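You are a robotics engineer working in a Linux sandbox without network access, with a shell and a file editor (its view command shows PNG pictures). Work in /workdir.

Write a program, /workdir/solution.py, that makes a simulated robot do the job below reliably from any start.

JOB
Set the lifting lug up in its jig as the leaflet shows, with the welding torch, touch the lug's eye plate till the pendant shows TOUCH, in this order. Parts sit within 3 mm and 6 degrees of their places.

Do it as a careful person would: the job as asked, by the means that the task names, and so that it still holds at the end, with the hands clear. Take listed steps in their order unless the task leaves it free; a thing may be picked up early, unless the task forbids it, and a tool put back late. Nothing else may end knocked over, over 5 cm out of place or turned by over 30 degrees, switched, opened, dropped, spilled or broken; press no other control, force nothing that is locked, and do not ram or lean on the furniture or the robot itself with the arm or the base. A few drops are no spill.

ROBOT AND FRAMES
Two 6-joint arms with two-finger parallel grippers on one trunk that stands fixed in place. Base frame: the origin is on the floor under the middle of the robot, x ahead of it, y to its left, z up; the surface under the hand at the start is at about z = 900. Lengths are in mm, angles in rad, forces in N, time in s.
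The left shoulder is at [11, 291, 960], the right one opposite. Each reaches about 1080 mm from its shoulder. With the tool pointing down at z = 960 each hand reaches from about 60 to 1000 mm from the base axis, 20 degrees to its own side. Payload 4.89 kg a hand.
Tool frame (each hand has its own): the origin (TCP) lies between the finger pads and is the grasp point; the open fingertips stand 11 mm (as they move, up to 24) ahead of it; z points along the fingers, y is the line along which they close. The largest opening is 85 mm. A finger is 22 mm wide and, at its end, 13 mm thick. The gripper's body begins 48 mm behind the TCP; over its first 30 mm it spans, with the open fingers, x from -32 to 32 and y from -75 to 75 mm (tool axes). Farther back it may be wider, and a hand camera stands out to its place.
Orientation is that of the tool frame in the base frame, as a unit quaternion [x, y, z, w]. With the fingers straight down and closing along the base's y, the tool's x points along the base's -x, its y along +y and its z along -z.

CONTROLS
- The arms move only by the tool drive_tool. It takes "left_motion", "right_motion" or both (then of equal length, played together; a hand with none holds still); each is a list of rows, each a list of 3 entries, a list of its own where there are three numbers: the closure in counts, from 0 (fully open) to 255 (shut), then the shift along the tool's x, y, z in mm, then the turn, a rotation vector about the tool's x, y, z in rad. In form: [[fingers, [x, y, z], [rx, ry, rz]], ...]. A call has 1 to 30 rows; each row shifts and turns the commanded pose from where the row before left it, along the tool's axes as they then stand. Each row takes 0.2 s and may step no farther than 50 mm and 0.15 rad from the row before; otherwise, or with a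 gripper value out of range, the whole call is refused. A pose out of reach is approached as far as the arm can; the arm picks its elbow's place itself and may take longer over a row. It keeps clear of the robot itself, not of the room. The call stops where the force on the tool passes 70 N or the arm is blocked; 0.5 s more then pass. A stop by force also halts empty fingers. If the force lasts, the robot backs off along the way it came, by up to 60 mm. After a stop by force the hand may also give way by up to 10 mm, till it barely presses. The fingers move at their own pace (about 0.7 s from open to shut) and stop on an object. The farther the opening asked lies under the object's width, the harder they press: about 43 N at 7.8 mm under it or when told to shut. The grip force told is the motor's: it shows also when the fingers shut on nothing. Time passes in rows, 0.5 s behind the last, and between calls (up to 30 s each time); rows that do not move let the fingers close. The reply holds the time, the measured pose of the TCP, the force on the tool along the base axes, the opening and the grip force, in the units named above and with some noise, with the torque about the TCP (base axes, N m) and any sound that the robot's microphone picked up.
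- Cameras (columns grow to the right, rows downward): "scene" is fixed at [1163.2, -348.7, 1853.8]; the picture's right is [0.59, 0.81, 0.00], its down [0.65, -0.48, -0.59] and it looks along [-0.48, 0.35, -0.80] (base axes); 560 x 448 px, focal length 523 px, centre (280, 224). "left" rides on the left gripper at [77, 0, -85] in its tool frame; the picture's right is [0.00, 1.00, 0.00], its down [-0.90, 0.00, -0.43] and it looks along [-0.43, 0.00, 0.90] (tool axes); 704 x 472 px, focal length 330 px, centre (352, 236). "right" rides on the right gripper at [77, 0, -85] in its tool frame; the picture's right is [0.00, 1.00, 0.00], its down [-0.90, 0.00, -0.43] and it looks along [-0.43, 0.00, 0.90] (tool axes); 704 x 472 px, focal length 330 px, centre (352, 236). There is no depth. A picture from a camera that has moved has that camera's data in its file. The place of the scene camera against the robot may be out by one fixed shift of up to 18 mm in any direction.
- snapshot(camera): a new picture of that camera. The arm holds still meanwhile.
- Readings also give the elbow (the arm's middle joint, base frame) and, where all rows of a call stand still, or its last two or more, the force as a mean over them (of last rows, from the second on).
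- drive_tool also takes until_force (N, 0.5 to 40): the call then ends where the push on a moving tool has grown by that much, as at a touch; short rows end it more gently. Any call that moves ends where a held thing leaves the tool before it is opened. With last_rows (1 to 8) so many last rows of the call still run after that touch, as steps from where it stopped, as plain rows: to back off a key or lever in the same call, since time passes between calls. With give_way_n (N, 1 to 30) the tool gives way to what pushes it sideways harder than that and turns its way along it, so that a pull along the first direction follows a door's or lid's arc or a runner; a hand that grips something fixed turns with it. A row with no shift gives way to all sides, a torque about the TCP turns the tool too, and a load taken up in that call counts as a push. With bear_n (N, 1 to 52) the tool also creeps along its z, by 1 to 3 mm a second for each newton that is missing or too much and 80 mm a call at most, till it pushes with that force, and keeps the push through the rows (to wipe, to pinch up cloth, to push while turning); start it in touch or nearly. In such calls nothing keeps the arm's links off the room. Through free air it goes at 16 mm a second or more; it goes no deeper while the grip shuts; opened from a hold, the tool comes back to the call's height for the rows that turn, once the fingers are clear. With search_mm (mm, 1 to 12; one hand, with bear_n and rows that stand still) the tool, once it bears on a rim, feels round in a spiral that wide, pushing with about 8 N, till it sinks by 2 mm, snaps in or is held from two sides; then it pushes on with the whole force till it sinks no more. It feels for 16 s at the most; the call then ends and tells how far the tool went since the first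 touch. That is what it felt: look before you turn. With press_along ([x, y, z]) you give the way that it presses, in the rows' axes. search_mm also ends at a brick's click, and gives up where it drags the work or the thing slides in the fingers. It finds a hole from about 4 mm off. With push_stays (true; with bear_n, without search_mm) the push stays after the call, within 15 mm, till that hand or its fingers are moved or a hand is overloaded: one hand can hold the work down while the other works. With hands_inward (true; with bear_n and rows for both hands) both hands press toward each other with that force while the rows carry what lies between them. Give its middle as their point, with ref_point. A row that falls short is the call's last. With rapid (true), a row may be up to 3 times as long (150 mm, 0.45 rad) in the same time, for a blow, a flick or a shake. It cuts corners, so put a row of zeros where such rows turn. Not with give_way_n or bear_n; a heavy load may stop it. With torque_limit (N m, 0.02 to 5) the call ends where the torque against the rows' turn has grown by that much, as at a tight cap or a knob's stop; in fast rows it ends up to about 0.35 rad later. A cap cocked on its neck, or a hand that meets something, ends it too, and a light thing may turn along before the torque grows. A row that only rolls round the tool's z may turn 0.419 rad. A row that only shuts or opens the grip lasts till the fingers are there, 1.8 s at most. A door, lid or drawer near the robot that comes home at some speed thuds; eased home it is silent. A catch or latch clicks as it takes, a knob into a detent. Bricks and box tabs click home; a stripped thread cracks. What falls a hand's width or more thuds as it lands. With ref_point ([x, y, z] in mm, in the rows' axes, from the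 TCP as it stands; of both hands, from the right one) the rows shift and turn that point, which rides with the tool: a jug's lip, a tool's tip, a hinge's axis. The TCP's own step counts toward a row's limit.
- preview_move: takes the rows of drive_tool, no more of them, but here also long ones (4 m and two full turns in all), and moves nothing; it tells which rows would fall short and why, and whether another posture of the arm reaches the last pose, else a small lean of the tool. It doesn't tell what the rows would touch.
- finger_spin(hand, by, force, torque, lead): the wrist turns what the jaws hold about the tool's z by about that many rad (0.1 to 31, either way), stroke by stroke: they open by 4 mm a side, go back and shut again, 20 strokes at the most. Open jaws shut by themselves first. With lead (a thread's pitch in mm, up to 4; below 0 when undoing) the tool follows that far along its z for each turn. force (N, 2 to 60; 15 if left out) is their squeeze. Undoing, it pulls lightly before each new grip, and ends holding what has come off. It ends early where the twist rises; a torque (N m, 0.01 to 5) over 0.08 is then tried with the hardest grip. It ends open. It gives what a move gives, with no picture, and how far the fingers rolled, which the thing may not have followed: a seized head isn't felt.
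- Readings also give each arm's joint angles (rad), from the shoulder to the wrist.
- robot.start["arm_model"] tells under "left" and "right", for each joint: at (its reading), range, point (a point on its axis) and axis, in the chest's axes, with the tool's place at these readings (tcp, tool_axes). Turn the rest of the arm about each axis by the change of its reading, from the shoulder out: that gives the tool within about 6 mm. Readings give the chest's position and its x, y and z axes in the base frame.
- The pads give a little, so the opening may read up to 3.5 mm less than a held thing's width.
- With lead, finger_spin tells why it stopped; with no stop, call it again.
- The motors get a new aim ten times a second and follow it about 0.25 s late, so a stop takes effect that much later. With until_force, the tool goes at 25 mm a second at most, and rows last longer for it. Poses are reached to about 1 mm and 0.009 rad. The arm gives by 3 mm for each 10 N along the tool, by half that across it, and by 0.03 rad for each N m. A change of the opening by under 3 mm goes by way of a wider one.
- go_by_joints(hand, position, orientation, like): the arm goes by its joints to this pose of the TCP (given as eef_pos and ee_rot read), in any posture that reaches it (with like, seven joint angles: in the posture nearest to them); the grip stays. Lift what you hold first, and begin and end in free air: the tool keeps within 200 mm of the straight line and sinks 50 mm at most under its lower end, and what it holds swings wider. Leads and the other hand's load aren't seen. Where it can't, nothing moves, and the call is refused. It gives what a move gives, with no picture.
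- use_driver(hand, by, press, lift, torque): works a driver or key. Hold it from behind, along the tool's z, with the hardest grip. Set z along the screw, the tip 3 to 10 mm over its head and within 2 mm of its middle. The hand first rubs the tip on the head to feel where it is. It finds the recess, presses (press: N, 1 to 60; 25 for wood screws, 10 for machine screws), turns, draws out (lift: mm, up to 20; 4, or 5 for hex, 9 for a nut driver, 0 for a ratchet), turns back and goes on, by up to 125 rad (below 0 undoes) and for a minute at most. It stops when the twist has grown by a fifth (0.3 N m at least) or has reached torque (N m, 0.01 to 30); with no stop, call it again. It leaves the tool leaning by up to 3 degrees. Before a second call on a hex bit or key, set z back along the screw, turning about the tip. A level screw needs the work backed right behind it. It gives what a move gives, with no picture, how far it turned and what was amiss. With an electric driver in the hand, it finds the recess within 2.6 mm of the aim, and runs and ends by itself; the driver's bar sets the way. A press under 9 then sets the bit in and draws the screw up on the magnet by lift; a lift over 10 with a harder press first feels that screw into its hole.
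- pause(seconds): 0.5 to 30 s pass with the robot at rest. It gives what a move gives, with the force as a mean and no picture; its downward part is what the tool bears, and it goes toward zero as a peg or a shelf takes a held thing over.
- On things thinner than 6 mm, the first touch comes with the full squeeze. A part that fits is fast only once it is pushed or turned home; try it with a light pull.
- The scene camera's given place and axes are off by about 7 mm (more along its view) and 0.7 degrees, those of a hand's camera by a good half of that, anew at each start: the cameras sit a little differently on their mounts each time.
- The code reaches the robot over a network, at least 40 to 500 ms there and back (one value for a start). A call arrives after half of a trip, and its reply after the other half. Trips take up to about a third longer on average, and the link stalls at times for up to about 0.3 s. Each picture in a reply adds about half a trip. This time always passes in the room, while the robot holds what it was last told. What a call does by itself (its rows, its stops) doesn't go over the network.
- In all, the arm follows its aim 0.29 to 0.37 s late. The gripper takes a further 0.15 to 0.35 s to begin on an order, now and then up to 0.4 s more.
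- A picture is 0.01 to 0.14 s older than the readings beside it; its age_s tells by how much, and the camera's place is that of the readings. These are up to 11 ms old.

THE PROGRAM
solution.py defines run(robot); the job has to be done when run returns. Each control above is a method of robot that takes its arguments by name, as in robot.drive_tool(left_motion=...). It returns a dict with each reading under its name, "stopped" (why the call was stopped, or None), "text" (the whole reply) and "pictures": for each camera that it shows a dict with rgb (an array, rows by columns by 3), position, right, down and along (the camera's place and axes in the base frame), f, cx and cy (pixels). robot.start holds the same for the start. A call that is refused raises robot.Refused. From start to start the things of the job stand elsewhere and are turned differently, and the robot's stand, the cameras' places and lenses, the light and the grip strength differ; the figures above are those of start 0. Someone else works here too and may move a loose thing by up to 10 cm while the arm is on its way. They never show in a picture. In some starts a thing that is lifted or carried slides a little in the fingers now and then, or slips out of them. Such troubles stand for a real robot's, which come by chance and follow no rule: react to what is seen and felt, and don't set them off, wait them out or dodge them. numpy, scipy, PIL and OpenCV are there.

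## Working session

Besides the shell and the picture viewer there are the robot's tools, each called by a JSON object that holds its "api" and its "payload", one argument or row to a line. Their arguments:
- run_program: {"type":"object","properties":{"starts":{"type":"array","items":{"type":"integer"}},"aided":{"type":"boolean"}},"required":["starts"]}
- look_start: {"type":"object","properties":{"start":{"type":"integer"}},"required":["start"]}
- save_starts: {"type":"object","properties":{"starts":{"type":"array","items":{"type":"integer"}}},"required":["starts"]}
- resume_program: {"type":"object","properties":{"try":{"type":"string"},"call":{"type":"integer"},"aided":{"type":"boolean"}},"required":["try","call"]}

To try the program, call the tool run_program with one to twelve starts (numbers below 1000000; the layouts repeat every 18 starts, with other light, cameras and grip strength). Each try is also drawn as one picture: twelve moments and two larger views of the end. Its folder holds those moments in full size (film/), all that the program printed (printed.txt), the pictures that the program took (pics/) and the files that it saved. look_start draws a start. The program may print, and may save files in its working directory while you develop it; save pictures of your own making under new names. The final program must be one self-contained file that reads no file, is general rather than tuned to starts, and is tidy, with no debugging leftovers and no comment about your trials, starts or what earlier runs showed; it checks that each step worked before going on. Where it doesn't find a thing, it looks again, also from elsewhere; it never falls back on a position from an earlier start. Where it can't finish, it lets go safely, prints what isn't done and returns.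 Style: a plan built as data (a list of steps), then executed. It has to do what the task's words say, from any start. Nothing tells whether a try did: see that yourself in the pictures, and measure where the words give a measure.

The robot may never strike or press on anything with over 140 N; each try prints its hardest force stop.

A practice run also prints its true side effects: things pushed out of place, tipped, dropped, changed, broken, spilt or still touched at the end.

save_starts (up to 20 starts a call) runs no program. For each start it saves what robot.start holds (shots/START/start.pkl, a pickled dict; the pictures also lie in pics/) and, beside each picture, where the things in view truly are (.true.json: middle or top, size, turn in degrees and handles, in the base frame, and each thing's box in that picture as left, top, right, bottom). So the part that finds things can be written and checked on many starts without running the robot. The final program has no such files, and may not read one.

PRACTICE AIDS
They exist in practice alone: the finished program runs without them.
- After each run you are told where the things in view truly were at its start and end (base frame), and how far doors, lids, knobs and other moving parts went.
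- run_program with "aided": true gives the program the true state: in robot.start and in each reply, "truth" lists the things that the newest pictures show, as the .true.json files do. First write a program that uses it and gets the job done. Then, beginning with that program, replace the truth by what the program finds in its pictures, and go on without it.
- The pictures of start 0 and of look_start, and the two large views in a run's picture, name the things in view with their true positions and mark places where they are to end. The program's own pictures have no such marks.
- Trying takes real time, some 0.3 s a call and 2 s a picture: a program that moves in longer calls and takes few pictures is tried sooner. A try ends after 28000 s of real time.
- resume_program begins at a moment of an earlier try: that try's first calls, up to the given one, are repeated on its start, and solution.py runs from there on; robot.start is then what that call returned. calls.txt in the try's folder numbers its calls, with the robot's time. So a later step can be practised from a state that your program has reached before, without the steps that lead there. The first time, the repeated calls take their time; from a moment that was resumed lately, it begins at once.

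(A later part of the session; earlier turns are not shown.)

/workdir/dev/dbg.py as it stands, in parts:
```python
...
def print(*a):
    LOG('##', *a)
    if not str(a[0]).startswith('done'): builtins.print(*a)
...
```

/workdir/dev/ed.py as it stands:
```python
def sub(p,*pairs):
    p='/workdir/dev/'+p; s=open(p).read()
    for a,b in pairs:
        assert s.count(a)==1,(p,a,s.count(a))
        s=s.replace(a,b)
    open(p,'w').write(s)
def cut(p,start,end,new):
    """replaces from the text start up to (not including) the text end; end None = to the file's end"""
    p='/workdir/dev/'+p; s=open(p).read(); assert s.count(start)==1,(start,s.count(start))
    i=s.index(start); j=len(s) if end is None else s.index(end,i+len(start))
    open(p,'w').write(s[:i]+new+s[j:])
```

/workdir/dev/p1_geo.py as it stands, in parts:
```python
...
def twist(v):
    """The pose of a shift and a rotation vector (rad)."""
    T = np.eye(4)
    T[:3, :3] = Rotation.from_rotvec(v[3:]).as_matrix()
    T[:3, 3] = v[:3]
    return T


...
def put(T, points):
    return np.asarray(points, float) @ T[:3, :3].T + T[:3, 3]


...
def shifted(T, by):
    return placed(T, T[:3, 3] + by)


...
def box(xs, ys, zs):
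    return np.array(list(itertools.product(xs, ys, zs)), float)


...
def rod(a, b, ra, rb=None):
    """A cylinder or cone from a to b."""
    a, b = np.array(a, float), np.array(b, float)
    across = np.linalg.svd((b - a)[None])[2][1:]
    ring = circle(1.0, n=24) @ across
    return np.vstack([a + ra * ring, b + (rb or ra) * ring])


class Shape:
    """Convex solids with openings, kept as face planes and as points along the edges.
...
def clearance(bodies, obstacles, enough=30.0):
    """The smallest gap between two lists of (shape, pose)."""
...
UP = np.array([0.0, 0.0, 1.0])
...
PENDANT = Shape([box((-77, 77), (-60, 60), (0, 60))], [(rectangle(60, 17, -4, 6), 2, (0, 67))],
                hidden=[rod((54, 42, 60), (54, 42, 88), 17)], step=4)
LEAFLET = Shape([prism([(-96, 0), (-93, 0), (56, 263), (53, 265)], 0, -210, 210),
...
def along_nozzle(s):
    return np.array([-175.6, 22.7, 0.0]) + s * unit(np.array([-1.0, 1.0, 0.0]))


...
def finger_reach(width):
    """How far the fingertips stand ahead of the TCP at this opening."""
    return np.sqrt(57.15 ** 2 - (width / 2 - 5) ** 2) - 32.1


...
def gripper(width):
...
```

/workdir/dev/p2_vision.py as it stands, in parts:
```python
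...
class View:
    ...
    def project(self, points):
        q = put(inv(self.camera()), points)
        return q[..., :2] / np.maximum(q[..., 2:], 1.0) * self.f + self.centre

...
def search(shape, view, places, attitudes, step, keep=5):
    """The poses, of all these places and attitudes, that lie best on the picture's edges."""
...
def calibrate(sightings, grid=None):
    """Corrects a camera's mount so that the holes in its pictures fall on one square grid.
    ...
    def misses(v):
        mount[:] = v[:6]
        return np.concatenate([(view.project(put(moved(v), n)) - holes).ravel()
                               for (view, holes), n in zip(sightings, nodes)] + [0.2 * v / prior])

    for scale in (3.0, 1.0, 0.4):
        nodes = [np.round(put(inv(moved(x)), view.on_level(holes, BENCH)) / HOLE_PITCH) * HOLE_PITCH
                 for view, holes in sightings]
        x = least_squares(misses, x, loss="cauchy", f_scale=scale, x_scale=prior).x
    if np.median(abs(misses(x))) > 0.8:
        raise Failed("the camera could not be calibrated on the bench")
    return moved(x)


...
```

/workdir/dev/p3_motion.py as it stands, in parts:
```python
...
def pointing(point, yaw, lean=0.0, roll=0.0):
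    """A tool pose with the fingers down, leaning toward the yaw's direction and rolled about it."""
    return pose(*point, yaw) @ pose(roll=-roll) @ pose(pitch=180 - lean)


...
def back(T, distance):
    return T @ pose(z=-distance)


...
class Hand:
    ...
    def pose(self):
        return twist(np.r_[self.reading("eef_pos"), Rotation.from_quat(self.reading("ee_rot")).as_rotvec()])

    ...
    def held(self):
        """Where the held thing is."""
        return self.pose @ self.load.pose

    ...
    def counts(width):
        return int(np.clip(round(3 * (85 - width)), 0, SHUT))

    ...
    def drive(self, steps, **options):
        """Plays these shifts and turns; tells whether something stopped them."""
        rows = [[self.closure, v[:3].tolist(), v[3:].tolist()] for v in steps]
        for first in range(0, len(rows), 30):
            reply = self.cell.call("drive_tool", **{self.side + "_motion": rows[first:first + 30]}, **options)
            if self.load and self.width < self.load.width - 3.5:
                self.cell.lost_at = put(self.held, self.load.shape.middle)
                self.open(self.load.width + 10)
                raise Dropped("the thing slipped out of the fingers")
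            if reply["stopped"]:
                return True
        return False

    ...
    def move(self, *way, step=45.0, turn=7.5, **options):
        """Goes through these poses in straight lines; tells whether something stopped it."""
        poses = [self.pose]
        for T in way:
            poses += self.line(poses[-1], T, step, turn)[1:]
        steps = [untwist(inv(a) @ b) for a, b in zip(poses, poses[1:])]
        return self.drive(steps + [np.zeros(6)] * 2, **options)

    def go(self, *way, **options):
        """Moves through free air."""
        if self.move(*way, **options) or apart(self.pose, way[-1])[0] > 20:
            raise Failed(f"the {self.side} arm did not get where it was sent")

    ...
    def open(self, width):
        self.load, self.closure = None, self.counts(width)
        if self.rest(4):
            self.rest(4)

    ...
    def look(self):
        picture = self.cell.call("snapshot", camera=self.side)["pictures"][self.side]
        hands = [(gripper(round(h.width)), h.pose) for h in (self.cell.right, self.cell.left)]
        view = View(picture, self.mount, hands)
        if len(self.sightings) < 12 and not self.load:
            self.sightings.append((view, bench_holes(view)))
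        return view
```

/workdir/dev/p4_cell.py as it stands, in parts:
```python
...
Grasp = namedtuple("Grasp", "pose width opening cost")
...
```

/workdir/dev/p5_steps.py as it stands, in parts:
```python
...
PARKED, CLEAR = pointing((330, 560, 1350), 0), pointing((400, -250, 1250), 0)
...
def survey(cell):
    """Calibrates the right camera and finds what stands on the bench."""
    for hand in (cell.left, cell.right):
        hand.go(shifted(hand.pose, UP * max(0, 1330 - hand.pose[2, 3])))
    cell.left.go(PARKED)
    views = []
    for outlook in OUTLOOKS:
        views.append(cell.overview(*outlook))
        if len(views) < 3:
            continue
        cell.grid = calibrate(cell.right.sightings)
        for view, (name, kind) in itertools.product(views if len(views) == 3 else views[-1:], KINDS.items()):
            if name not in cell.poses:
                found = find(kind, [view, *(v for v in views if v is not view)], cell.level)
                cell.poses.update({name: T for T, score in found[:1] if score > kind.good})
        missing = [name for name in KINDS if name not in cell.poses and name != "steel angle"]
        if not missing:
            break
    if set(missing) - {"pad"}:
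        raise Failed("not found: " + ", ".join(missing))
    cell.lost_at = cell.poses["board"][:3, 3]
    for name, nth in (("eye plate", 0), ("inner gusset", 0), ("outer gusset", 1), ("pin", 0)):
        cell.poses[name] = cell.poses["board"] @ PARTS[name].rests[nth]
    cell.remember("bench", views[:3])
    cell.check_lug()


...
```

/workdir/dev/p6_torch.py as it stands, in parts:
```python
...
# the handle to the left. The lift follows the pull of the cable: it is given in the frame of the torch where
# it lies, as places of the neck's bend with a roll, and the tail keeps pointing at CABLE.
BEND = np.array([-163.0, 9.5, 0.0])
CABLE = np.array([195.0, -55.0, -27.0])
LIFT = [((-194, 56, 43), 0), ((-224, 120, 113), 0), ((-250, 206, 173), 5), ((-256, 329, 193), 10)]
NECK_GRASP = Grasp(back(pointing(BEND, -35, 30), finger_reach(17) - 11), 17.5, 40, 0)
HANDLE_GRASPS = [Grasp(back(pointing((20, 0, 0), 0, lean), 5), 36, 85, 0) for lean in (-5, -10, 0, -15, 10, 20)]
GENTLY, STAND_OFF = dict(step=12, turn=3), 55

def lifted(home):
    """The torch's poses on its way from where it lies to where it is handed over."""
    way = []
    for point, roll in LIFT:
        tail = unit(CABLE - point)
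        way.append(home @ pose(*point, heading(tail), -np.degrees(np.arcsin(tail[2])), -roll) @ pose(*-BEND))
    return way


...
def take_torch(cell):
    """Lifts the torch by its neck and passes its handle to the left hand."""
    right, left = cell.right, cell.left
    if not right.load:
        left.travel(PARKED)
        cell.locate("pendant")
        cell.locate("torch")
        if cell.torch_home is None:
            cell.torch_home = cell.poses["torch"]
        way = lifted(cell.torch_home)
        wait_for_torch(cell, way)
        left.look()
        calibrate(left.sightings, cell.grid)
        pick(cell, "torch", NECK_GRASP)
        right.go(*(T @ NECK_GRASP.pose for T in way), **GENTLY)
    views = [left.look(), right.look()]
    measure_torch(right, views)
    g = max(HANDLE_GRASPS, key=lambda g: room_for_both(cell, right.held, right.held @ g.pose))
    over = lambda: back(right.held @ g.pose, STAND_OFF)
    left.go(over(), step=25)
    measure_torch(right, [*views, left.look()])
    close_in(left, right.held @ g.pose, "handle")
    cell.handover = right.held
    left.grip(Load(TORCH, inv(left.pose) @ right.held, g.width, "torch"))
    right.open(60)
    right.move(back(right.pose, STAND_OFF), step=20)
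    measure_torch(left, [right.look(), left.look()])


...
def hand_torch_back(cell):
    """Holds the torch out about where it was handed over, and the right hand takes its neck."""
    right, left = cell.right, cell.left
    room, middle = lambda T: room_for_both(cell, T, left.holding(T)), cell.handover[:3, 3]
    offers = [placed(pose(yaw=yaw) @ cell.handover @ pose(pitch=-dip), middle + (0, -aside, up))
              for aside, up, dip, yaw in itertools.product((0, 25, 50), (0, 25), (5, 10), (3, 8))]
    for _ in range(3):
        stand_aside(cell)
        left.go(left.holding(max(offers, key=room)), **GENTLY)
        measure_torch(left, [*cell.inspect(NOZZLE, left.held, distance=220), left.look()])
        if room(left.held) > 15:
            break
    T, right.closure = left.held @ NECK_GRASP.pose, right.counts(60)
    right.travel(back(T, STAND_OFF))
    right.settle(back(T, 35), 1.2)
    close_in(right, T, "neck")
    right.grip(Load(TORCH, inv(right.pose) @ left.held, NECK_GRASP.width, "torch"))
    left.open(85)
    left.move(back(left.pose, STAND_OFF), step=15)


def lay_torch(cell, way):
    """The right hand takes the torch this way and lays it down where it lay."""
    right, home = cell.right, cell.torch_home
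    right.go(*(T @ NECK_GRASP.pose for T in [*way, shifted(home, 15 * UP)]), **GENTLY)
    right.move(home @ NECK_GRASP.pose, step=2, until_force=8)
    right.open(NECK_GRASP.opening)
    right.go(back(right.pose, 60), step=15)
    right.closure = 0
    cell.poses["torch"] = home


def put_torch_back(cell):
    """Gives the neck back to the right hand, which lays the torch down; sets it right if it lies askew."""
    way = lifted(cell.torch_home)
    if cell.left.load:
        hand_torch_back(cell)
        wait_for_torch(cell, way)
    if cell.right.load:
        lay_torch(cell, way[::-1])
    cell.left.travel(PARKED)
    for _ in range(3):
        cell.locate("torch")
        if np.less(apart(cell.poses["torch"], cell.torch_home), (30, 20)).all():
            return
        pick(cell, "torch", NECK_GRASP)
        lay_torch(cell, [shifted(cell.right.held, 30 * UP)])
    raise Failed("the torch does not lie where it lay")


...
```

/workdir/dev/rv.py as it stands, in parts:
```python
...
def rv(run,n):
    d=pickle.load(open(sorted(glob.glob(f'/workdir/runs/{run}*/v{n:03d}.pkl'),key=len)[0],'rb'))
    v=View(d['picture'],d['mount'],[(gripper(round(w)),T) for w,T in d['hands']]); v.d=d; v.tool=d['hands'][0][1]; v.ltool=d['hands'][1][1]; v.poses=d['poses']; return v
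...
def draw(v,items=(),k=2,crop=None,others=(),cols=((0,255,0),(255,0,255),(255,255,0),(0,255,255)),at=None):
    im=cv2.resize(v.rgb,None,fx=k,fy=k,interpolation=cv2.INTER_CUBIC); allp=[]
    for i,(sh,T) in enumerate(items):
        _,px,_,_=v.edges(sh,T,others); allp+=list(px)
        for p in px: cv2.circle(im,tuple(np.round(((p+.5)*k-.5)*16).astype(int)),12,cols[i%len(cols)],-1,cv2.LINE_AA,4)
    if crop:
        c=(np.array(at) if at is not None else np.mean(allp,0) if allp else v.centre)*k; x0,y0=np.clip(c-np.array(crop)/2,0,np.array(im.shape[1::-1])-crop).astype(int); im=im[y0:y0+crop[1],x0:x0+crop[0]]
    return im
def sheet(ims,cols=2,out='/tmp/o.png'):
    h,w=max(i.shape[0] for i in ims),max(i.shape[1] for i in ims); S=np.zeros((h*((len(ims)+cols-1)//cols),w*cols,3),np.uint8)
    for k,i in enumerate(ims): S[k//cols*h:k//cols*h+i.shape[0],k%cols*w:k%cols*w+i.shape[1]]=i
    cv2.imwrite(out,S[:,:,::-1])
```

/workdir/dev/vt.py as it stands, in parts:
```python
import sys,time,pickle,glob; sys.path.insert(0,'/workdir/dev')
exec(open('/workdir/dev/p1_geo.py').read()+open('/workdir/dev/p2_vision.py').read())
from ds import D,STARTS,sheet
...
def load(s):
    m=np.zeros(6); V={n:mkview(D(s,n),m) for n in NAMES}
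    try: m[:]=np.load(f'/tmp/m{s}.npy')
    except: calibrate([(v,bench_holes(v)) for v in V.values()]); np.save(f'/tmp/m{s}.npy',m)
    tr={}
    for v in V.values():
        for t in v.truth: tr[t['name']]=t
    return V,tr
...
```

View /workdir/runs/034_start1204/film.png

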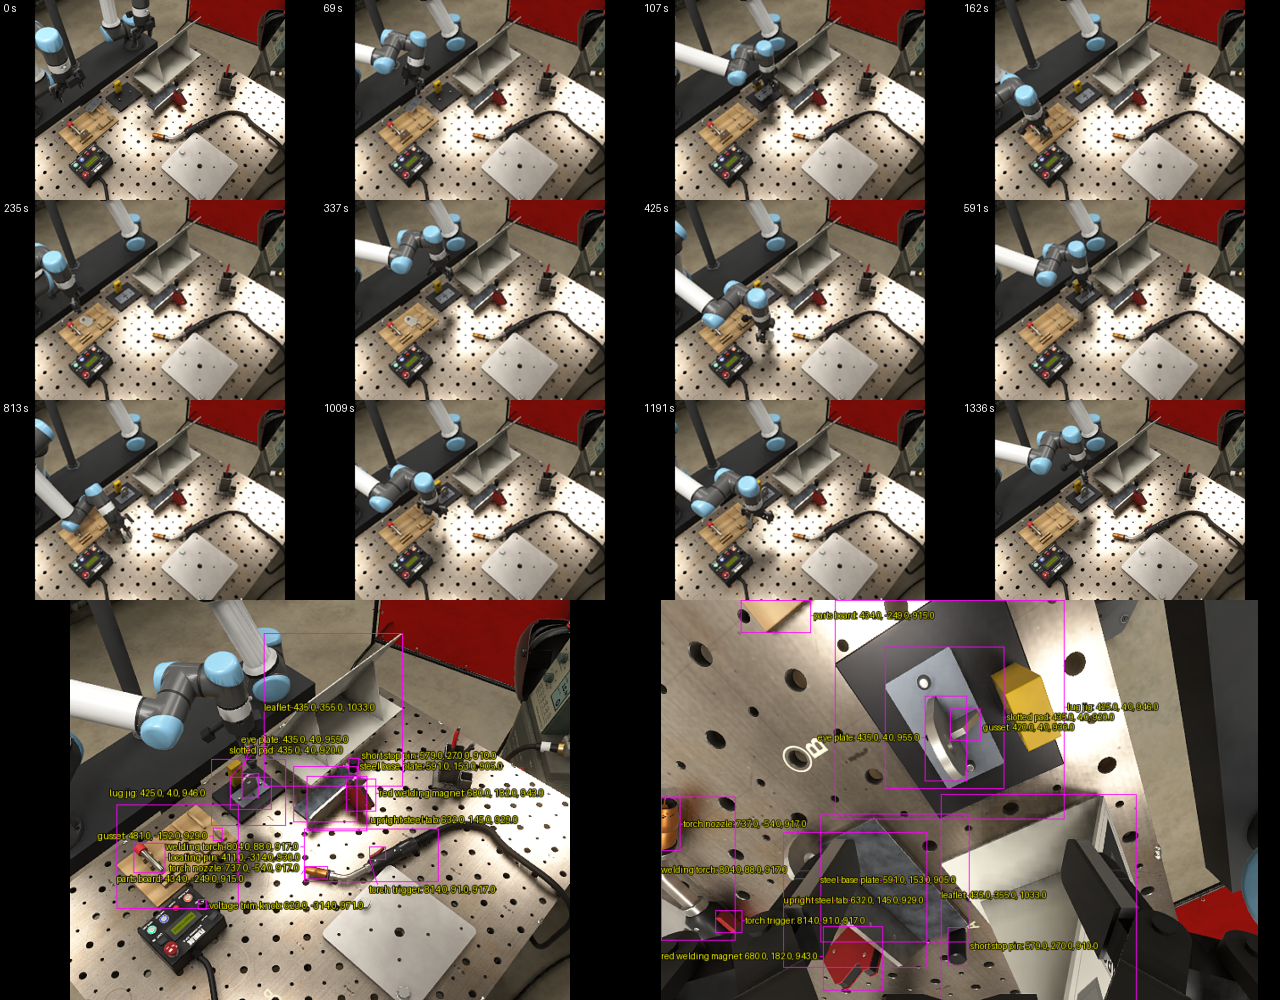

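```bash
cd /workdir; grep -n "fit PENDANT" runs/034_start233/log.txt | head -3; cat > /tmp/t.py <<'E'
exec(open('/workdir/dev/rv.py').read())
import re
L=open('/workdir/runs/034_start233/log.txt').read()
ns=eval(re.findall(r'fit PENDANT v(\[[^\]]*\])',L)[0])
K=Shape([rod((-60,0,60),(-60,0,82),12),rod((54,42,60),(54,42,88),17)])
ims=[]
for n in ns[:2]:
    v=rv('034_start233',n); P=v.poses['pendant']; ims.append(draw(v,[(PENDANT,P),(K,P)],k=2,crop=(700,600)))
sheet(ims)
E
OMP_NUM_THREADS=1 python3 /tmp/t.py
```

```text
163:  fit PENDANT v[39, 40] 0.77 d[ 0.6 -0.6 -0.7  0.   0.   0.1] -> [ 721.2 -274.7  899.2] y-88.1 t0.0
```

View /tmp/o.png

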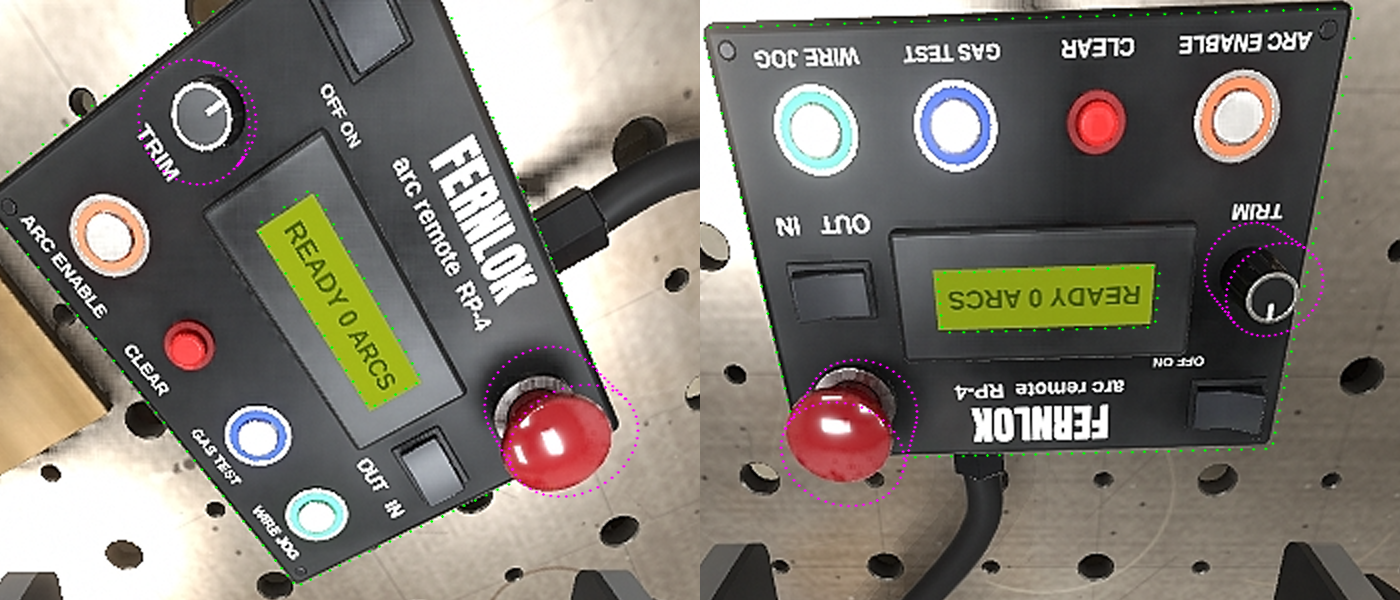

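```bash
cd /workdir; for s in 231 2001 233; do echo == $s; d=runs/034_start$s; n=$(grep -n "## torch back" $d/log.txt | head -1 | cut -d: -f1); tail -n +$n $d/log.txt | grep -v "^ look\|  fit\|  find\|refine\|rummage" | cut -c1-210 | head -24; done; grep -h "shut: w1[5-9]\|shut: w2[01]" runs/03[234]*/log.txt | awk '{print $2}' | sort | uniq -c | tr '\n' ' '
```

```text
== 231
## torch back call 368 t949.6 cpu152
  best TORCH v[82, 83, 84] 0.75 d[ 0.9  1.  -2.2 -2.6  0.4 -0.9] -> [ 602.   152.3 1071.2] y34.4 t31.3
  measure_torch: left tip [ 368.3   80.3 1109.1] hold [ 17.9   1.1  11.   -2.1 -14.4  -0.4] F[  9.5   1.2 -10.3] M[ 3.1 -1.5 -0.2]
  settle: [-0.7 -0.   1.6 -0.  -0.1  0. ]
 c381 t982.0 r [ 460.7   76.1 1127.7] y-160.0 t41.8 F[ 0.4  0.  -1.1] w59.9 {'until_force': 6}  
  shut: w18.4 F[2.9 1.3 0.3]
 c387 t1005.7 r [783.7  75.1 951.1] y-142.4 t29.9 F[0.1 0.2 0.2] w0.0 {} stopped in row 14 (right hand): the held thing left the tool; the commanded pose is now the measured one 
## trouble (put the torch back): the thing slipped out of the fingers
## torch back call 388 t1008.7 cpu157
## clear call 401 t1043.5 cpu161
  best PAD v[91, 92] 0.85 d[-0.1  0.3 -2.5  0.   0.  -0. ] -> [438.  110.8 919.8] y176.6 t0.0
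  best PIN v[91, 92] 0.81 d[ 1.5  0.  -0.6  0.  -0.  -0.4] -> [438.3 116.2 970.8] y-93.9 t0.1
## done
== 2001
## torch back call 330 t920.7 cpu122
  best TORCH v[84, 85, 86] 0.62 d[ 0.8  1.5 -5.2 -3.7 -0.5 -1.2] -> [ 697.4  146.5 1061.3] y34.2 t27.0
  measure_torch: left tip [ 462.5   77.5 1096.3] hold [ 14.6   0.6  12.5  -2.3 -18.2  -0.6] F[10.5  3.3 -9.9] M[ 2.8 -0.6  0.4]
 c341 t953.9 r [ 555.2   69.7 1113.1] y-163.4 t38.7 F[-0.3  0.3  0.3] w60.2 {'until_force': 6}  
  shut: w21.3 F[ 2.7  1.4 -0.2]
## trouble (put the torch back): the right hand did not catch hold
## torch back call 344 t961.1 cpu126
  best TORCH v[87, 88, 89] 0.63 d[ 0.8 -0.2 -1.7 -2.  -1.9 -0.2] -> [ 697.2  145.4 1038.3] y36.0 t24.6
  measure_torch: left tip [ 464.1   70.5 1074.3] hold [ 13.4   0.5  13.9  -0.3 -20.2  -0. ] F[11.   1.9 -8. ] M[ 2.8 -2.7 -0.4]
 c356 t993.1 r [ 557.    64.9 1088.7] y-163.5 t36.5 F[ 0.9 -0.4  0.1] w60.1 {'until_force': 6}  
  shut: w21.1 F[ 2.8  1.6 -1.4]
## trouble (put the torch back): the right hand did not catch hold
## torch back call 359 t1000.5 cpu130
  best TORCH v[90, 91, 92] 0.62 d[-0.2  0.  -1.1  0.7 -1.2 -0.1] -> [ 697.1  143.9 1041.3] y36.1 t23.4
  measure_torch: left tip [ 464.8   70.2 1083.7] hold [ 13.2   0.5  15.   -1.  -21.4  -0.1] F[10.8  2.  -9.2] M[ 2.8 -3.5 -0.6]
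  settle: [-0.9 -0.8 -0.  -0.2  0.2 -0.1]
 c371 t1032.3 r [ 557.9   62.9 1095.1] y-165.2 t34.2 F[ 1.1  0.1 -0.6] w60.5 {'until_force': 6}  
  shut: w21.2 F[3.2 1.8 0.3]
## trouble (put the torch back): the right hand did not catch hold
## torch back call 374 t1039.6 cpu134
  best TORCH v[93, 94, 95] 0.63 d[ 0.3 -0.  -0.4 -0.3 -1.2  0. ] -> [ 697.2  143.8 1040.3] y36.2 t23.9
  measure_torch: left tip [ 465.1   69.3 1082.2] hold [ 12.8   0.5  15.3  -0.7 -22.5  -0. ] F[11.2  2.7 -9.7] M[ 3.3 -3.4  0. ]
  settle: [-0.2  0.  -1.1  0.1  0.2 -0. ]
 c385 t1069.8 r [ 559.3   62.1 1095.6] y-164.5 t34.6 F[ 0.6 -0.4  0.2] w59.9 {'until_force': 6}  
== 233
## torch back call 258 t632.5 cpu96
  best TORCH v[57, 58, 59] 0.74 d[ 0.4 -0.  -0.7 -0.7 -2.2 -0.7] -> [ 703.5  151.9 1050.6] y34.5 t26.5
  measure_torch: left tip [ 468.3   81.2 1080.4] hold [ 18.6  -0.    6.9  -1.3 -17.1  -0.7] F[ 11.3   2.3 -10.3] M[ 2.9 -1.2  0.7]
 c269 t659.9 r [ 560.8   74.4 1099.7] y-162.9 t39.4 F[ 0.6 -1.4 -0.3] w60.5 {'until_force': 6}  
  shut: w18.5 F[ 1.8  1.8 -0.4]
 c276 t684.6 r [886.6  74.4 943.7] y-142.6 t31.0 F[ 0.3  0.9 -3.7] w17.5 {'until_force': 8} stopped in row 8 (right hand): the force on the tool changed by as much as was asked; the commanded pose now l 
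## clear call 289 t711.7 cpu104
  best GUSSET v[65, 66] 0.67 d[ 1.9 -0.2 -0.  -0.  -0.   0.1] -> [508.1 116.2 927.1] y-14.5 t0.1
  best PIN v[65, 66] 0.75 d[ 1.6  0.   0.5  0.   0.  -0. ] -> [486.7 121.9 971.8] y-14.6 t0.1
## done
      2 w18.1       2 w18.2       4 w18.3      12 w18.4       8 w18.5       4 w18.6       1 w18.7       1 w18.8       1 w21.1       1 w21.2       2 w21.3       2 w21.6 
```

```bash
cd /workdir; for d in runs/032* runs/034_start2*; do echo "$(basename $d): $(grep -h "measure_torch: right" $d/log.txt | head -1 | sed 's/.*hold/hold/') | $(n=$(grep -n "## torch back" $d/log.txt | tail -2 | head -1 | cut -d: -f1); [ -n "$n" ] && tail -n +$n $d/log.txt | grep "until_force': 8\|left the tool" | cut -c1-110 | tr '\n' ' ')"; done; d=runs/034_start2001; grep -n "left the tool" $d/log.txt | cut -c1-150; grep -B12 -A8 "left the tool" $d/log.txt | tail -22 | cut -c1-200
```

```text
032_start212: hold [-118.9   84.6   86.3    2.1   27.7  -37.3] F[ 9.7  2.8 -9. ] M[-0.8 -0.1 -1. ] |  c249 t648.3 r [937.7  73.  947.1] y-142.9 t30.7 F[ 1.8  0.5 -0.4] w18.1 {'until_force': 8} stopped in row 8 ( 
032_start213: hold [-116.4   85.7   93.1    7.6   27.2  -39.3] F[10.7  2.6 -8.9] M[ 0.  -1.2 -1.1] | 
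032_start214: hold [-119.    83.6   85.    -2.3   28.1  -35.7] F[10.9  2.9 -8.8] M[-0.3 -0.4 -0.6] |  c279 t725.3 r [785.7 -25.  940.4] y-141.6 t30.6 F[-1.   1.9 -2.7] w18.4 {'until_force': 8} stopped in row 9 ( 
032_start215: hold [-117.9   83.1   90.7    0.6   28.9  -36.4] F[11.6  2.  -8.7] M[-0.7  0.2 -0.8] | 
032_start216: hold [-118.3   83.4   90.7    1.5   28.2  -37. ] F[11.   2.3 -8.9] M[-0.2 -0.9 -1.1] |  c445 t1211.0 r [786.6 -27.9 943. ] y-142.1 t30.1 F[-4.2 -0.2  2.2] w15.4 {'until_force': 8} stopped in row 10 
032_start217: hold [-120.4   83.5   84.8   -5.3   28.2  -34.9] F[11.2  2.9 -8.3] M[-0.9  0.6 -0.7] |  c339 t927.0 r [935.1  75.  941. ] y-142.9 t32.3 F[-1.5  1.8 -3.3] w18.1 {'until_force': 8} stopped in row 9 ( 
032_start218:  | 
032_start219: hold [-117.6   83.    88.7   -1.9   29.2  -35.6] F[10.2  3.6 -8.5] M[-1.   0.5 -0.5] |  c270 t800.6 r [885.   73.5 936.5] y-142.8 t30.4 F[-1.2  2.2 -2.5] w17.5 {'until_force': 8} stopped in row 11  
032_start220: hold [-118.    83.7   87.4   -3.4   28.8  -35.4] F[11.5  2.9 -8.8] M[-1.2  0.8 -0.9] |  c316 t835.7 r [834.9  23.8 941.7] y-143.0 t32.1 F[-1.9  2.3 -3.9] w18.2 {'until_force': 8} stopped in row 8 ( 
032_start221: hold [-121.    85.5   82.7   -1.9   26.1  -36.6] F[10.   2.5 -8.4] M[ 0.  -0.8 -0.5] | 
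032_start222: hold [-117.6   83.6   87.8   -0.3   28.4  -36.4] F[10.8  2.3 -8.9] M[-0.9  0.  -0.9] |  c258 t682.3 l [ 719.3  208.1 1028.2] y-161.6 t45.2 F[12.5  1.9 -2.5] w33.9 {'until_force': 8}    c259 t683.9 l [ 719.1  207.7 1019.2] y-161.4 t45.2 F[11.7  1.8 -2.9] w33.9 {'until_force': 8}   
032_start223: hold [-118.4   85.3   88.5    2.    27.7  -37.6] F[10.4  3.6 -8.7] M[-0.9  0.2 -1.4] |  c428 t1224.4 r [835.9 -26.3 939.9] y-142.4 t29.8 F[-1.1  0.5 -2.2] w18.6 {'until_force': 8} stopped in row 9  
034_start2001: hold [-126.4   89.1   69.4   -5.4   20.8  -37.2] F[10.2  2.2 -7.9] M[ 0.4 -1.3 -1.1] |  c391 t1092.7 r [869.7  70.9 954.2] y-144.4 t28.1 F[-1.7  0.5 -0.3] w0.0 {} stopped in row 11 (right hand): th 
034_start2003: hold [-117.1   85.2   89.8    1.7   27.8  -37.6] F[10.7  2.9 -8.6] M[-0.3 -0.5 -0.5] | 
034_start231: hold [-118.2   85.8   87.6    3.4   26.9  -38.1] F[10.2  2.7 -8.6] M[-0.2  0.4 -1.2] |  c387 t1005.7 r [783.7  75.1 951.1] y-142.4 t29.9 F[0.1 0.2 0.2] w0.0 {} stopped in row 14 (right hand): the h 
034_start233: hold [-117.    84.4   91.     3.2   28.4  -37.7] F[10.4  2.4 -8.5] M[-0.4  0.4 -1. ] |  c276 t684.6 r [886.6  74.4 943.7] y-142.6 t31.0 F[ 0.3  0.9 -3.7] w17.5 {'until_force': 8} stopped in row 8 ( 
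034_start239: hold [-124.7   83.7   75.7   -9.1   25.4  -33.9] F[11.   3.1 -8.6] M[-0.3 -0.6 -0.4] |  c261 t640.1 r [934.9  26.6 945.2] y-141.3 t30.8 F[-4.6 -0.4  1.2] w16.4 {'until_force': 8} stopped in row 11   c379 t922.5 r [935.9  24.1 935.3] y-141.9 t30.7 F[-1.9  2.2  6.3] w18.0 {'until_force': 8}   
034_start240: hold [-118.9   84.4   89.3    1.5   27.4  -37.4] F[11.2  3.1 -9. ] M[ 0.2 -1.1 -0.9] |  c284 t723.9 r [886.6 124.7 942.2] y-141.6 t31.1 F[-5.2  1.2  3.4] w16.2 {'until_force': 8} stopped in row 14  
309: c391 t1092.7 r [869.7  70.9 954.2] y-144.4 t28.1 F[-1.7  0.5 -0.3] w0.0 {} stopped in row 11 (right hand): the held thing left the tool; the comm
 c371 t1032.3 r [ 557.9   62.9 1095.1] y-165.2 t34.2 F[ 1.1  0.1 -0.6] w60.5 {'until_force': 6}  
  shut: w21.2 F[3.2 1.8 0.3]
## trouble (put the torch back): the right hand did not catch hold
## torch back call 374 t1039.6 cpu134
 look 93 right call 378
 look 94 right call 380
 look 95 left call 381
  best TORCH v[93, 94, 95] 0.63 d[ 0.3 -0.  -0.4 -0.3 -1.2  0. ] -> [ 697.2  143.8 1040.3] y36.2 t23.9
  measure_torch: left tip [ 465.1   69.3 1082.2] hold [ 12.8   0.5  15.3  -0.7 -22.5  -0. ] F[11.2  2.7 -9.7] M[ 3.3 -3.4  0. ]
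  settle: [-0.2  0.  -1.1  0.1  0.2 -0. ]
 c385 t1069.8 r [ 559.3   62.1 1095.6] y-164.5 t34.6 F[ 0.6 -0.4  0.2] w59.9 {'until_force': 6}  
  shut: w18.5 F[ 2.3  2.8 -1. ]
 c391 t1092.7 r [869.7  70.9 954.2] y-144.4 t28.1 F[-1.7  0.5 -0.3] w0.0 {} stopped in row 11 (right hand): the held thing left the tool; the commanded pose is now the measured one 
## trouble (put the torch back): the thing slipped out of the fingers
## torch back call 392 t1095.2 cpu139
 look 96 right call 395
  find TORCH v[96] [0.32, 0.3, 0.09, 0.0, 0.0] [779.9 245.2 916.1] y102.3 t0.1 0.6s
 look 97 right call 397
  find TORCH v[97] [0.64, 0.53, 0.49, 0.36, 0.33] [945.8 214.5 916.3] y65.4 t0.6 0.7s
 look 98 right call 399
 look 99 right call 401
```

```bash
cd /workdir; d=runs/034_start231; n=$(grep -n "## torch call" $d/log.txt | head -1 | cut -d: -f1); tail -n +$n $d/log.txt | head -28 | cut -c1-200; ls $d/film | tail -5; sed -n 383,390p $d/calls.txt
```

```text
## torch call 303 t774.9 cpu128
 look 62 right call 306
 look 63 right call 308
  fit PENDANT v[62, 63] 0.73 d[ 0.5  0.4 -0.8 -0.  -0.   0. ] -> [ 620.7 -275.   898.3] y-88.2 t0.0
 look 64 right call 310
 look 65 right call 312
  fit TORCH v[64, 65] 0.82 d[0.2 0.5 0.  0.3 0.1 0. ] -> [850.2 228.8 916.1] y72.8 t0.7
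 look 66 left call 314
  calibrate: 1 mount [ 3.8  0.5 -4.7  0.1  0.1 -0.2] level 899.1
 look 67 right call 316
  fit TORCH v[67] 0.81 d[-0.   0.3  0.1  0.   0.2  0.1] -> [849.9 228.9 916.2] y72.9 t0.8
  settle: [-0.5  0.4 -0.9 -0.1 -0.1  0. ]
 c319 t815.6 r [786.8  68.7 930.4] y-142.7 t29.8 F[ 0.2  0.5 -0.1] w39.6 {'until_force': 5}  
  shut: w18.6 F[2.  1.6 1.7]
 look 68 left call 327
 look 69 right call 328
  best TORCH v[68, 69] 0.77 d[  0.4  -0.2  -4.1 -12.9   1.9   0.7] -> [ 600.   149.6 1050.7] y31.9 t31.2
  measure_torch: right tip [ 367.2   92.8 1112.1] hold [-118.2   85.8   87.6    3.4   26.9  -38.1] F[10.2  2.7 -8.6] M[-0.2  0.4 -1.2]
 look 70 left call 330
  best TORCH v[68, 69, 70] 0.69 d[-0.1 -0.2 -2.4 -1.   0.9 -0.1] -> [ 599.9  148.2 1048.8] y31.5 t32.5
  measure_torch: right tip [ 367.2   92.7 1112. ] hold [-117.3   85.1   89.7    4.7   27.4  -38.2] F[10.3  2.3 -9.1] M[-0.2 -0.3 -0.8]
 c331 t845.9 l [ 619.4  159.5 1043.7] y-150.9 t36.4 F[-0.5  0.   0.5] w85.4 {'until_force': 6}  
  shut: w34.3 F[-1.6  0.7  0.6]
 look 71 right call 335
 look 72 left call 336
  best TORCH v[71, 72] 0.73 d[  0.2  -2.3  -4.9  -0.9 -10.8  -0.5] -> [ 603.1  145.4 1042.7] y36.1 t25.8
  measure_torch: left tip [ 369.4   67.5 1065.7] hold [ 21.8  -0.2  10.5   0.7 -15.7   0.4] F[ 9.4  2.5 -4.2] M[ 2.4 -0.5 -0.2]
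## touch call 336 t854.5 cpu137
07_428s.png
08_537s.png
09_673s.png
10_924s.png
11_1059s.png
383 988.1 s drive_tool
384 990.2 s drive_tool
385 993.8 s drive_tool
386 1001.7 s drive_tool
387 1005.7 s drive_tool
388 1008.7 s drive_tool
389 1012.8 s drive_tool
390 1016.9 s drive_tool
```

```bash
cd /workdir; cat > /tmp/t.py <<'E'
exec(open('/workdir/dev/rv.py').read())
import re,os
print('nominal',put(inv(NECK_GRASP.pose),BEND), finger_reach(18))
for D in sorted(glob.glob('runs/032*')+glob.glob('runs/034_start2*')):
    L=open(D+'/log.txt').read()
    m=re.search(r'measure_torch: right.*\n look (\d+) left[^\n]*\n.*\n.*measure_torch: right tip [^\]]*\] hold \[([^\]]*)\]',L)
    if not m: continue
    v=np.array(m.group(2).split(),float); H=twist(np.r_[v[:3],np.radians(v[3:])])@pose(pitch=-180)
    d=pickle.load(open(D+f'/v{int(m.group(1)):03d}.pkl','rb')); T=d['hands'][0][1]@H
    print(os.path.basename(D),put(H,BEND),Rotation.from_matrix(T[:3,:3]).as_euler('ZYX',True), d['hands'][0][0])
for depth in (11,13,15,17,19):
  for lean in (30,22):
   for sh in (0,3):
    g=back(pointing(BEND+[sh*.82,-sh*.57,0], -35, lean), finger_reach(17) - depth)
    N=Shape([rod(along_nozzle(18), along_nozzle(73), 11.7)]); C=Shape([rod(along_nozzle(0), along_nozzle(18), 12.4)])
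    print(depth,lean,sh,'nozzle %.1f collar %.1f'%(clearance([(gripper(18),g)],[(N,np.eye(4))]),clearance([(gripper(18),g)],[(C,np.eye(4))])),end=' | ')
  print()
E
OMP_NUM_THREADS=1 python3 /tmp/t.py
```

```text
nominal [-0.    0.   13.94] 24.909845640906624
032_start212 [-0.94 -1.12 12.99] [ 30.73  22.55 -21.31] 17.3
032_start213 [-0.87 -1.27 17.03] [ 31.64  24.48 -27.26] 17.2
032_start214 [ 0.73 -1.34 13.46] [ 31.13  21.91 -18.08] 18.2
032_start215 [-0.29 -1.72 15.32] [ 30.95  21.63 -18.82] 18.0
032_start216 [-0.88 -2.21 17.01] [ 31.01  23.53 -21.41] 17.8
032_start217 [ 0.18 -1.57 14.93] [ 30.96  20.   -14.78] 18.2
032_start219 [ 0.75 -1.32 13.95] [ 30.7   22.02 -16.93] 18.0
032_start220 [ 1.26 -1.18 14.64] [ 31.16  21.61 -15.79] 18.1
032_start221 [-0.03 -1.21 17.12] [ 31.63  22.72 -21.37] 17.5
032_start222 [ 0.61 -1.85 14.04] [ 31.15  22.2  -18.17] 17.8
032_start223 [-1.19 -1.52 15.09] [ 31.9   22.44 -19.91] 17.5
034_start2001 [-0.69 -1.84 18.59] [ 31.55  24.28 -27.74] 17.5
034_start2003 [-0.05 -1.69 16.13] [ 31.04  23.46 -22.85] 17.3
034_start231 [-0.31 -1.18 15.34] [ 31.46  23.29 -23.33] 17.6
034_start233 [-0.78 -1.85 14.89] [ 31.06  22.49 -21.46] 17.7
034_start239 [ 0.68 -1.47 14.8 ] [ 31.24  20.69 -15.18] 18.1
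034_start240 [-0.75 -2.24 16.77] [ 31.17  22.56 -22.44] 17.6
11 30 0 nozzle 6.4 collar -1.4 | 11 30 3 nozzle 7.3 collar 0.7 | 11 22 0 nozzle 10.0 collar 0.6 | 11 22 3 nozzle 11.1 collar 3.2 | 
13 30 0 nozzle 5.3 collar -1.4 | 13 30 3 nozzle 7.3 collar 0.7 | 13 22 0 nozzle 8.7 collar 0.6 | 13 22 3 nozzle 11.1 collar 3.0 | 
15 30 0 nozzle 4.7 collar -1.4 | 15 30 3 nozzle 5.7 collar 0.7 | 15 22 0 nozzle 8.3 collar 0.6 | 15 22 3 nozzle 9.9 collar 3.3 | 
17 30 0 nozzle 3.9 collar -1.4 | 17 30 3 nozzle 6.0 collar 0.7 | 17 22 0 nozzle 8.0 collar 0.6 | 17 22 3 nozzle 8.4 collar 2.7 | 
19 30 0 nozzle 4.0 collar -1.4 | 19 30 3 nozzle 5.8 collar 0.7 | 19 22 0 nozzle 6.4 collar 0.5 | 19 22 3 nozzle 9.2 collar 2.6 | 
```

```bash
cd /workdir; grep -v "^ look\|  fit\|  best\|  find\|refine\|rummage" runs/034_start1203/log.txt | cut -c1-150 | tail -12; grep "rummage\|examine" runs/034_start1203/log.txt | tail -3 | cut -c1-150;  grep "rummage\|examine" runs/032_start218/log.txt | tail -3 | cut -c1-150; cat > /tmp/t.py <<'E'
exec(open('/workdir/dev/rv.py').read())
import re
ims=[]
for run in ('034_start1203','032_start218'):
    L=open(f'/workdir/runs/{run}/log.txt').read()
    ns=eval(re.findall(r'rummage: v(\[[^\]]*\])',L)[-1])
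    mid=np.array(re.findall(r'refine: [^\n]* mid \[([^\]]*)\]',L)[-2].split(),float)
    for n in ns[:3]:
        v=rv(run,n); ims.append(draw(v,[],k=2,crop=(440,380),at=v.project(mid)))
sheet(ims,3)
E
OMP_NUM_THREADS=1 python3 /tmp/t.py
```

```text
  choose_grasp: NONE
  choose_pinch: outer gusset slot True NONE
  choose_pinch: outer gusset slot False NONE (10s)
## trouble (stand a gusset on the other side): the outer gusset lies so that it cannot be taken
## outer gusset call 458 t1382.8 cpu333
  changed_places: 8 [[427.97485185031474, 71.5457208285602, 924.2288954428686], [482.97485185031474, -93.4542791714398, 904.2288954428686], [437.97485
  examine: True [437.7  76.7 926.5] y25.8 t88.0 (30s)
  choose_grasp: NONE
  choose_pinch: outer gusset slot True NONE
  choose_pinch: outer gusset slot False NONE (10s)
## trouble (stand a gusset on the other side): the outer gusset lies so that it cannot be taken
## not done: stand a gusset on the other side
  examine: True [438.   76.5 926.4] y28.6 t88.1 (40s)
  rummage: v[174, 175, 176] 0.84[426.  76. 928.] 0.73[427.  76. 926.] 0.72[429.  76. 929.] 0.68[427.  76. 927.] (7s)
  examine: True [437.7  76.7 926.5] y25.8 t88.0 (30s)
  examine: False  (52s)
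  rummage: v[101, 102] 0.38[983.  11. 917.] 0.36[980.  -4. 924.] 0.27[1020.  -14.  909.] 0.24[975.  11. 914.] (8s)
  examine: False  (31s)
```

View /tmp/o.png

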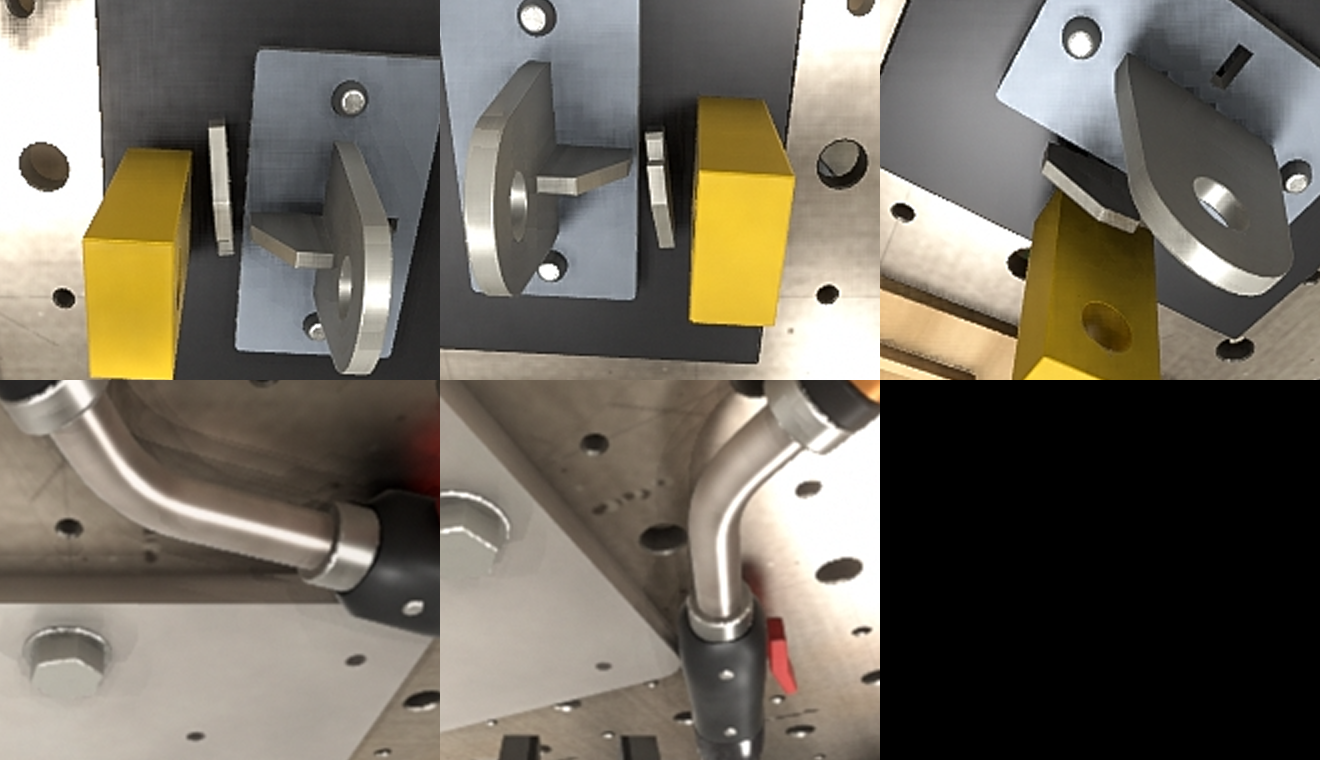

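```bash
cd /workdir; cat > /tmp/e.py <<'E'
exec(open('/workdir/dev/ed.py').read())
sub('p1_geo.py',("""                hidden=[rod((54, 42, 60), (54, 42, 88), 17)], step=4)""",
"""                hidden=[rod((54, 42, 60), (54, 42, 88), 17), rod((-60, 0, 60), (-60, 0, 84), 12),
                        box((-69, 69), (-52, 52), (60, 66))], step=4)"""))
sub('p3_motion.py',("self.width < self.load.width - 3.5:","self.width < self.load.width - max(3.5, 0.3 * self.load.width):"))
sub('p2_vision.py',("""    if np.median(abs(misses(x))) > 0.8:
        raise""","""    if np.median(abs(misses(x))) > 0.8:
        mount[:] = 0
        raise"""))
sub('p5_steps.py',("""    cell.left.go(PARKED)
    views = []""","""    cell.left.look()
    cell.left.go(PARKED)
    views = []"""))
sub('p6_torch.py',
("""NECK_GRASP = Grasp(back(pointing(BEND, -35, 30), finger_reach(17) - 11), 17.5, 40, 0)
""","""NECK_GRASP = Grasp(back(pointing(BEND + (2.5, -1.7, 0), -35, 30), finger_reach(17) - 11), 18, 40, 0)
# The neck creeps toward the fingertips while it rolls in them, so it is taken deeper where the bench allows it.
DEEP_NECK_GRASP = NECK_GRASP.pose @ pose(z=6)
"""),
("""LIFT = [((-194, 56, 43), 0), ((-224, 120, 113), 0), ((-250, 206, 173), 5), ((-256, 329, 193), 10)]""",
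"""LIFT = [((-194, 56, 43), 0), ((-224, 120, 113), 0.2), ((-250, 206, 173), 0.6), ((-256, 329, 193), 1)]"""),
("""it lies, as places of the neck's bend with a roll, and the tail keeps pointing at CABLE.""",
"""it lies, as places of the neck's bend with a share of the roll, and the tail keeps pointing at CABLE."""),
("""def lifted(home):""","""def lifted(home, roll=10):"""),
("""    for point, roll in LIFT:""","""    for point, share in LIFT:"""),
("""-np.degrees(np.arcsin(tail[2])), -roll) @""","""-np.degrees(np.arcsin(tail[2])), -roll * share) @"""),
("""        left.look()
        calibrate(left.sightings, cell.grid)
""","""        left.look()
        with suppress(Failed):
            calibrate(left.sightings, cell.grid)
"""),
("""    T, right.closure = left.held @ NECK_GRASP.pose, right.counts(60)""","""    T, right.closure = left.held @ DEEP_NECK_GRASP, right.counts(60)"""),
("""def lay_torch(cell, way):
    \"\"\"The right hand takes the torch this way and lays it down where it lay.\"\"\"
    right, home = cell.right, cell.torch_home
    right.go(*(T @ NECK_GRASP.pose for T in [*way, shifted(home, 15 * UP)]), **GENTLY)
    right.move(home @ NECK_GRASP.pose, step=2, until_force=8)
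""","""def lay_torch(cell, way):
    \"\"\"The right hand takes the torch this way and lays it down where it lay.\"\"\"
    right, home = cell.right, cell.torch_home
    right.go(*(T @ NECK_GRASP.pose for T in [*way, shifted(home, 15 * UP)]), **GENTLY)
    right.move(shifted(home, UP) @ NECK_GRASP.pose, step=2, until_force=8)
"""),
("""        lay_torch(cell, way[::-1])
""","""        roll = -Rotation.from_matrix(cell.right.held[:3, :3]).as_euler("ZYX", degrees=True)[2]
        lay_torch(cell, lifted(cell.torch_home, roll)[::-1])
"""),
)
E
python3 /tmp/e.py; d=runs/034_start231; n=$(grep -n "## pin call" $d/log.txt | head -1 | cut -d: -f1); tail -n +$n $d/log.txt | head -24 | cut -c1-180;  grep "## pin call" $d/log.txt; grep -h "choose_pin_grasp\|push_pin\|best PIN\|fit PIN" $d/log.txt | cut -c1-160
```

```text
## pin call 238 t594.7 cpu99
 look 50 right call 240
 look 51 right call 242
  fit BOARD v[50, 51] 0.79 d[-0.2  0.2 -0.  -0.  -0.  -0. ] -> [ 434.9 -149.6  898.4] y-90.1 t0.1
  best PIN v[50, 51] 0.79 d[-0.2  0.   0.3  0.  -0.   0. ] -> [ 382.6 -213.9  928.9] y-0.1 t0.0
  choose_pin_grasp: 83.0 [-13.    0.   16.3   0.   -0.    0. ] roll -30
 look 52 right call 244
  fit PIN v[52] 0.75 d[ 0.3 -0.2 -0.  -0.  -0.   0.1] -> [ 382.9 -214.1  928.8] y0.1 t0.0
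 c247 t617.3 r [ 369.7 -214.8  948.7] y179.7 t0.3 F[ 1.4 -0.3  0. ] w40.0 {'until_force': 5}  
  shut: w27.6 F[ 0.6 -0.5  0.7]
 c255 t636.6 r [ 334.3 -247.7 1005.1] y180.0 t0.1 F[-0.2  0.  -1.5] w27.6 {'until_force': 10}  
  sidestep: [ 334.3 -247.7 1005.1] y180.0 t0.1
 c256 t642.2 r [ 298.2 -283.7 1005.7] y-180.0 t0.4 F[-0.5  0.5 -0.7] w27.6 {'until_force': 10}  
  sidestep: [ 298.2 -283.7 1005.7] y-180.0 t0.4
 c257 t648.0 r [ 264.1 -318.1 1005.4] y-180.0 t0.3 F[ 1.2  0.2 -1.2] w27.6 {'until_force': 10}  
  sidestep: [ 264.1 -318.1 1005.4] y-180.0 t0.3
## trouble (push the pin through the eye plate and the post): there is no free way for the right arm
## pin call 257 t648.0 cpu111
  stand_in_slot: False [ 277.  -318.1  989.6] y0.0 t30.1
  choose_spot: [606.8 -69.6 914. ] y-0.0 t4.4
 c259 t657.4 r [597.5 -61.5 932.2] y-180.0 t30.3 F[-0.1 -0.7 -0.5] w27.6 {'until_force': 3} stopped in row 19 (right hand): the force on the tool changed by as much as was asked; t
 look 53 right call 264
 look 54 right call 266
 look 55 right call 269
## pin call 238 t594.7 cpu99
## pin call 257 t648.0 cpu111
  best PIN v[50, 51] 0.79 d[-0.2  0.   0.3  0.  -0.   0. ] -> [ 382.6 -213.9  928.9] y-0.1 t0.0
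  choose_pin_grasp: 83.0 [-13.    0.   16.3   0.   -0.    0. ] roll -30
  fit PIN v[52] 0.75 d[ 0.3 -0.2 -0.  -0.  -0.   0.1] -> [ 382.9 -214.1  928.8] y0.1 t0.0
  choose_pin_grasp: 83.0 [-13.    0.   16.3   0.   -0.    0. ] roll -30
  fit PIN v[56] 0.77 d[-0.4  0.1 -0.1  0.   0.1 -0. ] -> [609.4 -86.4 912.9] y3.4 t4.5
  fit PIN v[57] 0.80 d[-0.3 -0.4 -0.1 -0.   0.1 -0.1] -> [503.4 193.5 998.3] y-93.5 t0.3
  best PIN v[57] 0.80 d[-0.2 -0.4  2.8 -0.   0.1 -0.1] -> [503.3 193.4 998.2] y-93.5 t0.3
  push_pin: None end 0.0 gap -3.0 (30s)
  fit PIN v[58, 59] 0.62 d[ 0.3  0.2 -0.4  0.   0.  -0.5] -> [438.2 113.8 970.7] y-93.9 t0.1
  best PIN v[58, 59] 0.79 d[ 1.4  0.2 -0.4  0.   0.  -0.4] -> [438.4 116.4 970.7] y-93.9 t0.1
  fit PIN v[91, 92] 0.81 d[-2.3  0.  -0.6  0.  -0.  -0.4] -> [438.3 116.2 970.8] y-93.9 t0.1
  best PIN v[91, 92] 0.81 d[ 1.5  0.  -0.6  0.  -0.  -0.4] -> [438.3 116.2 970.8] y-93.9 t0.1
```

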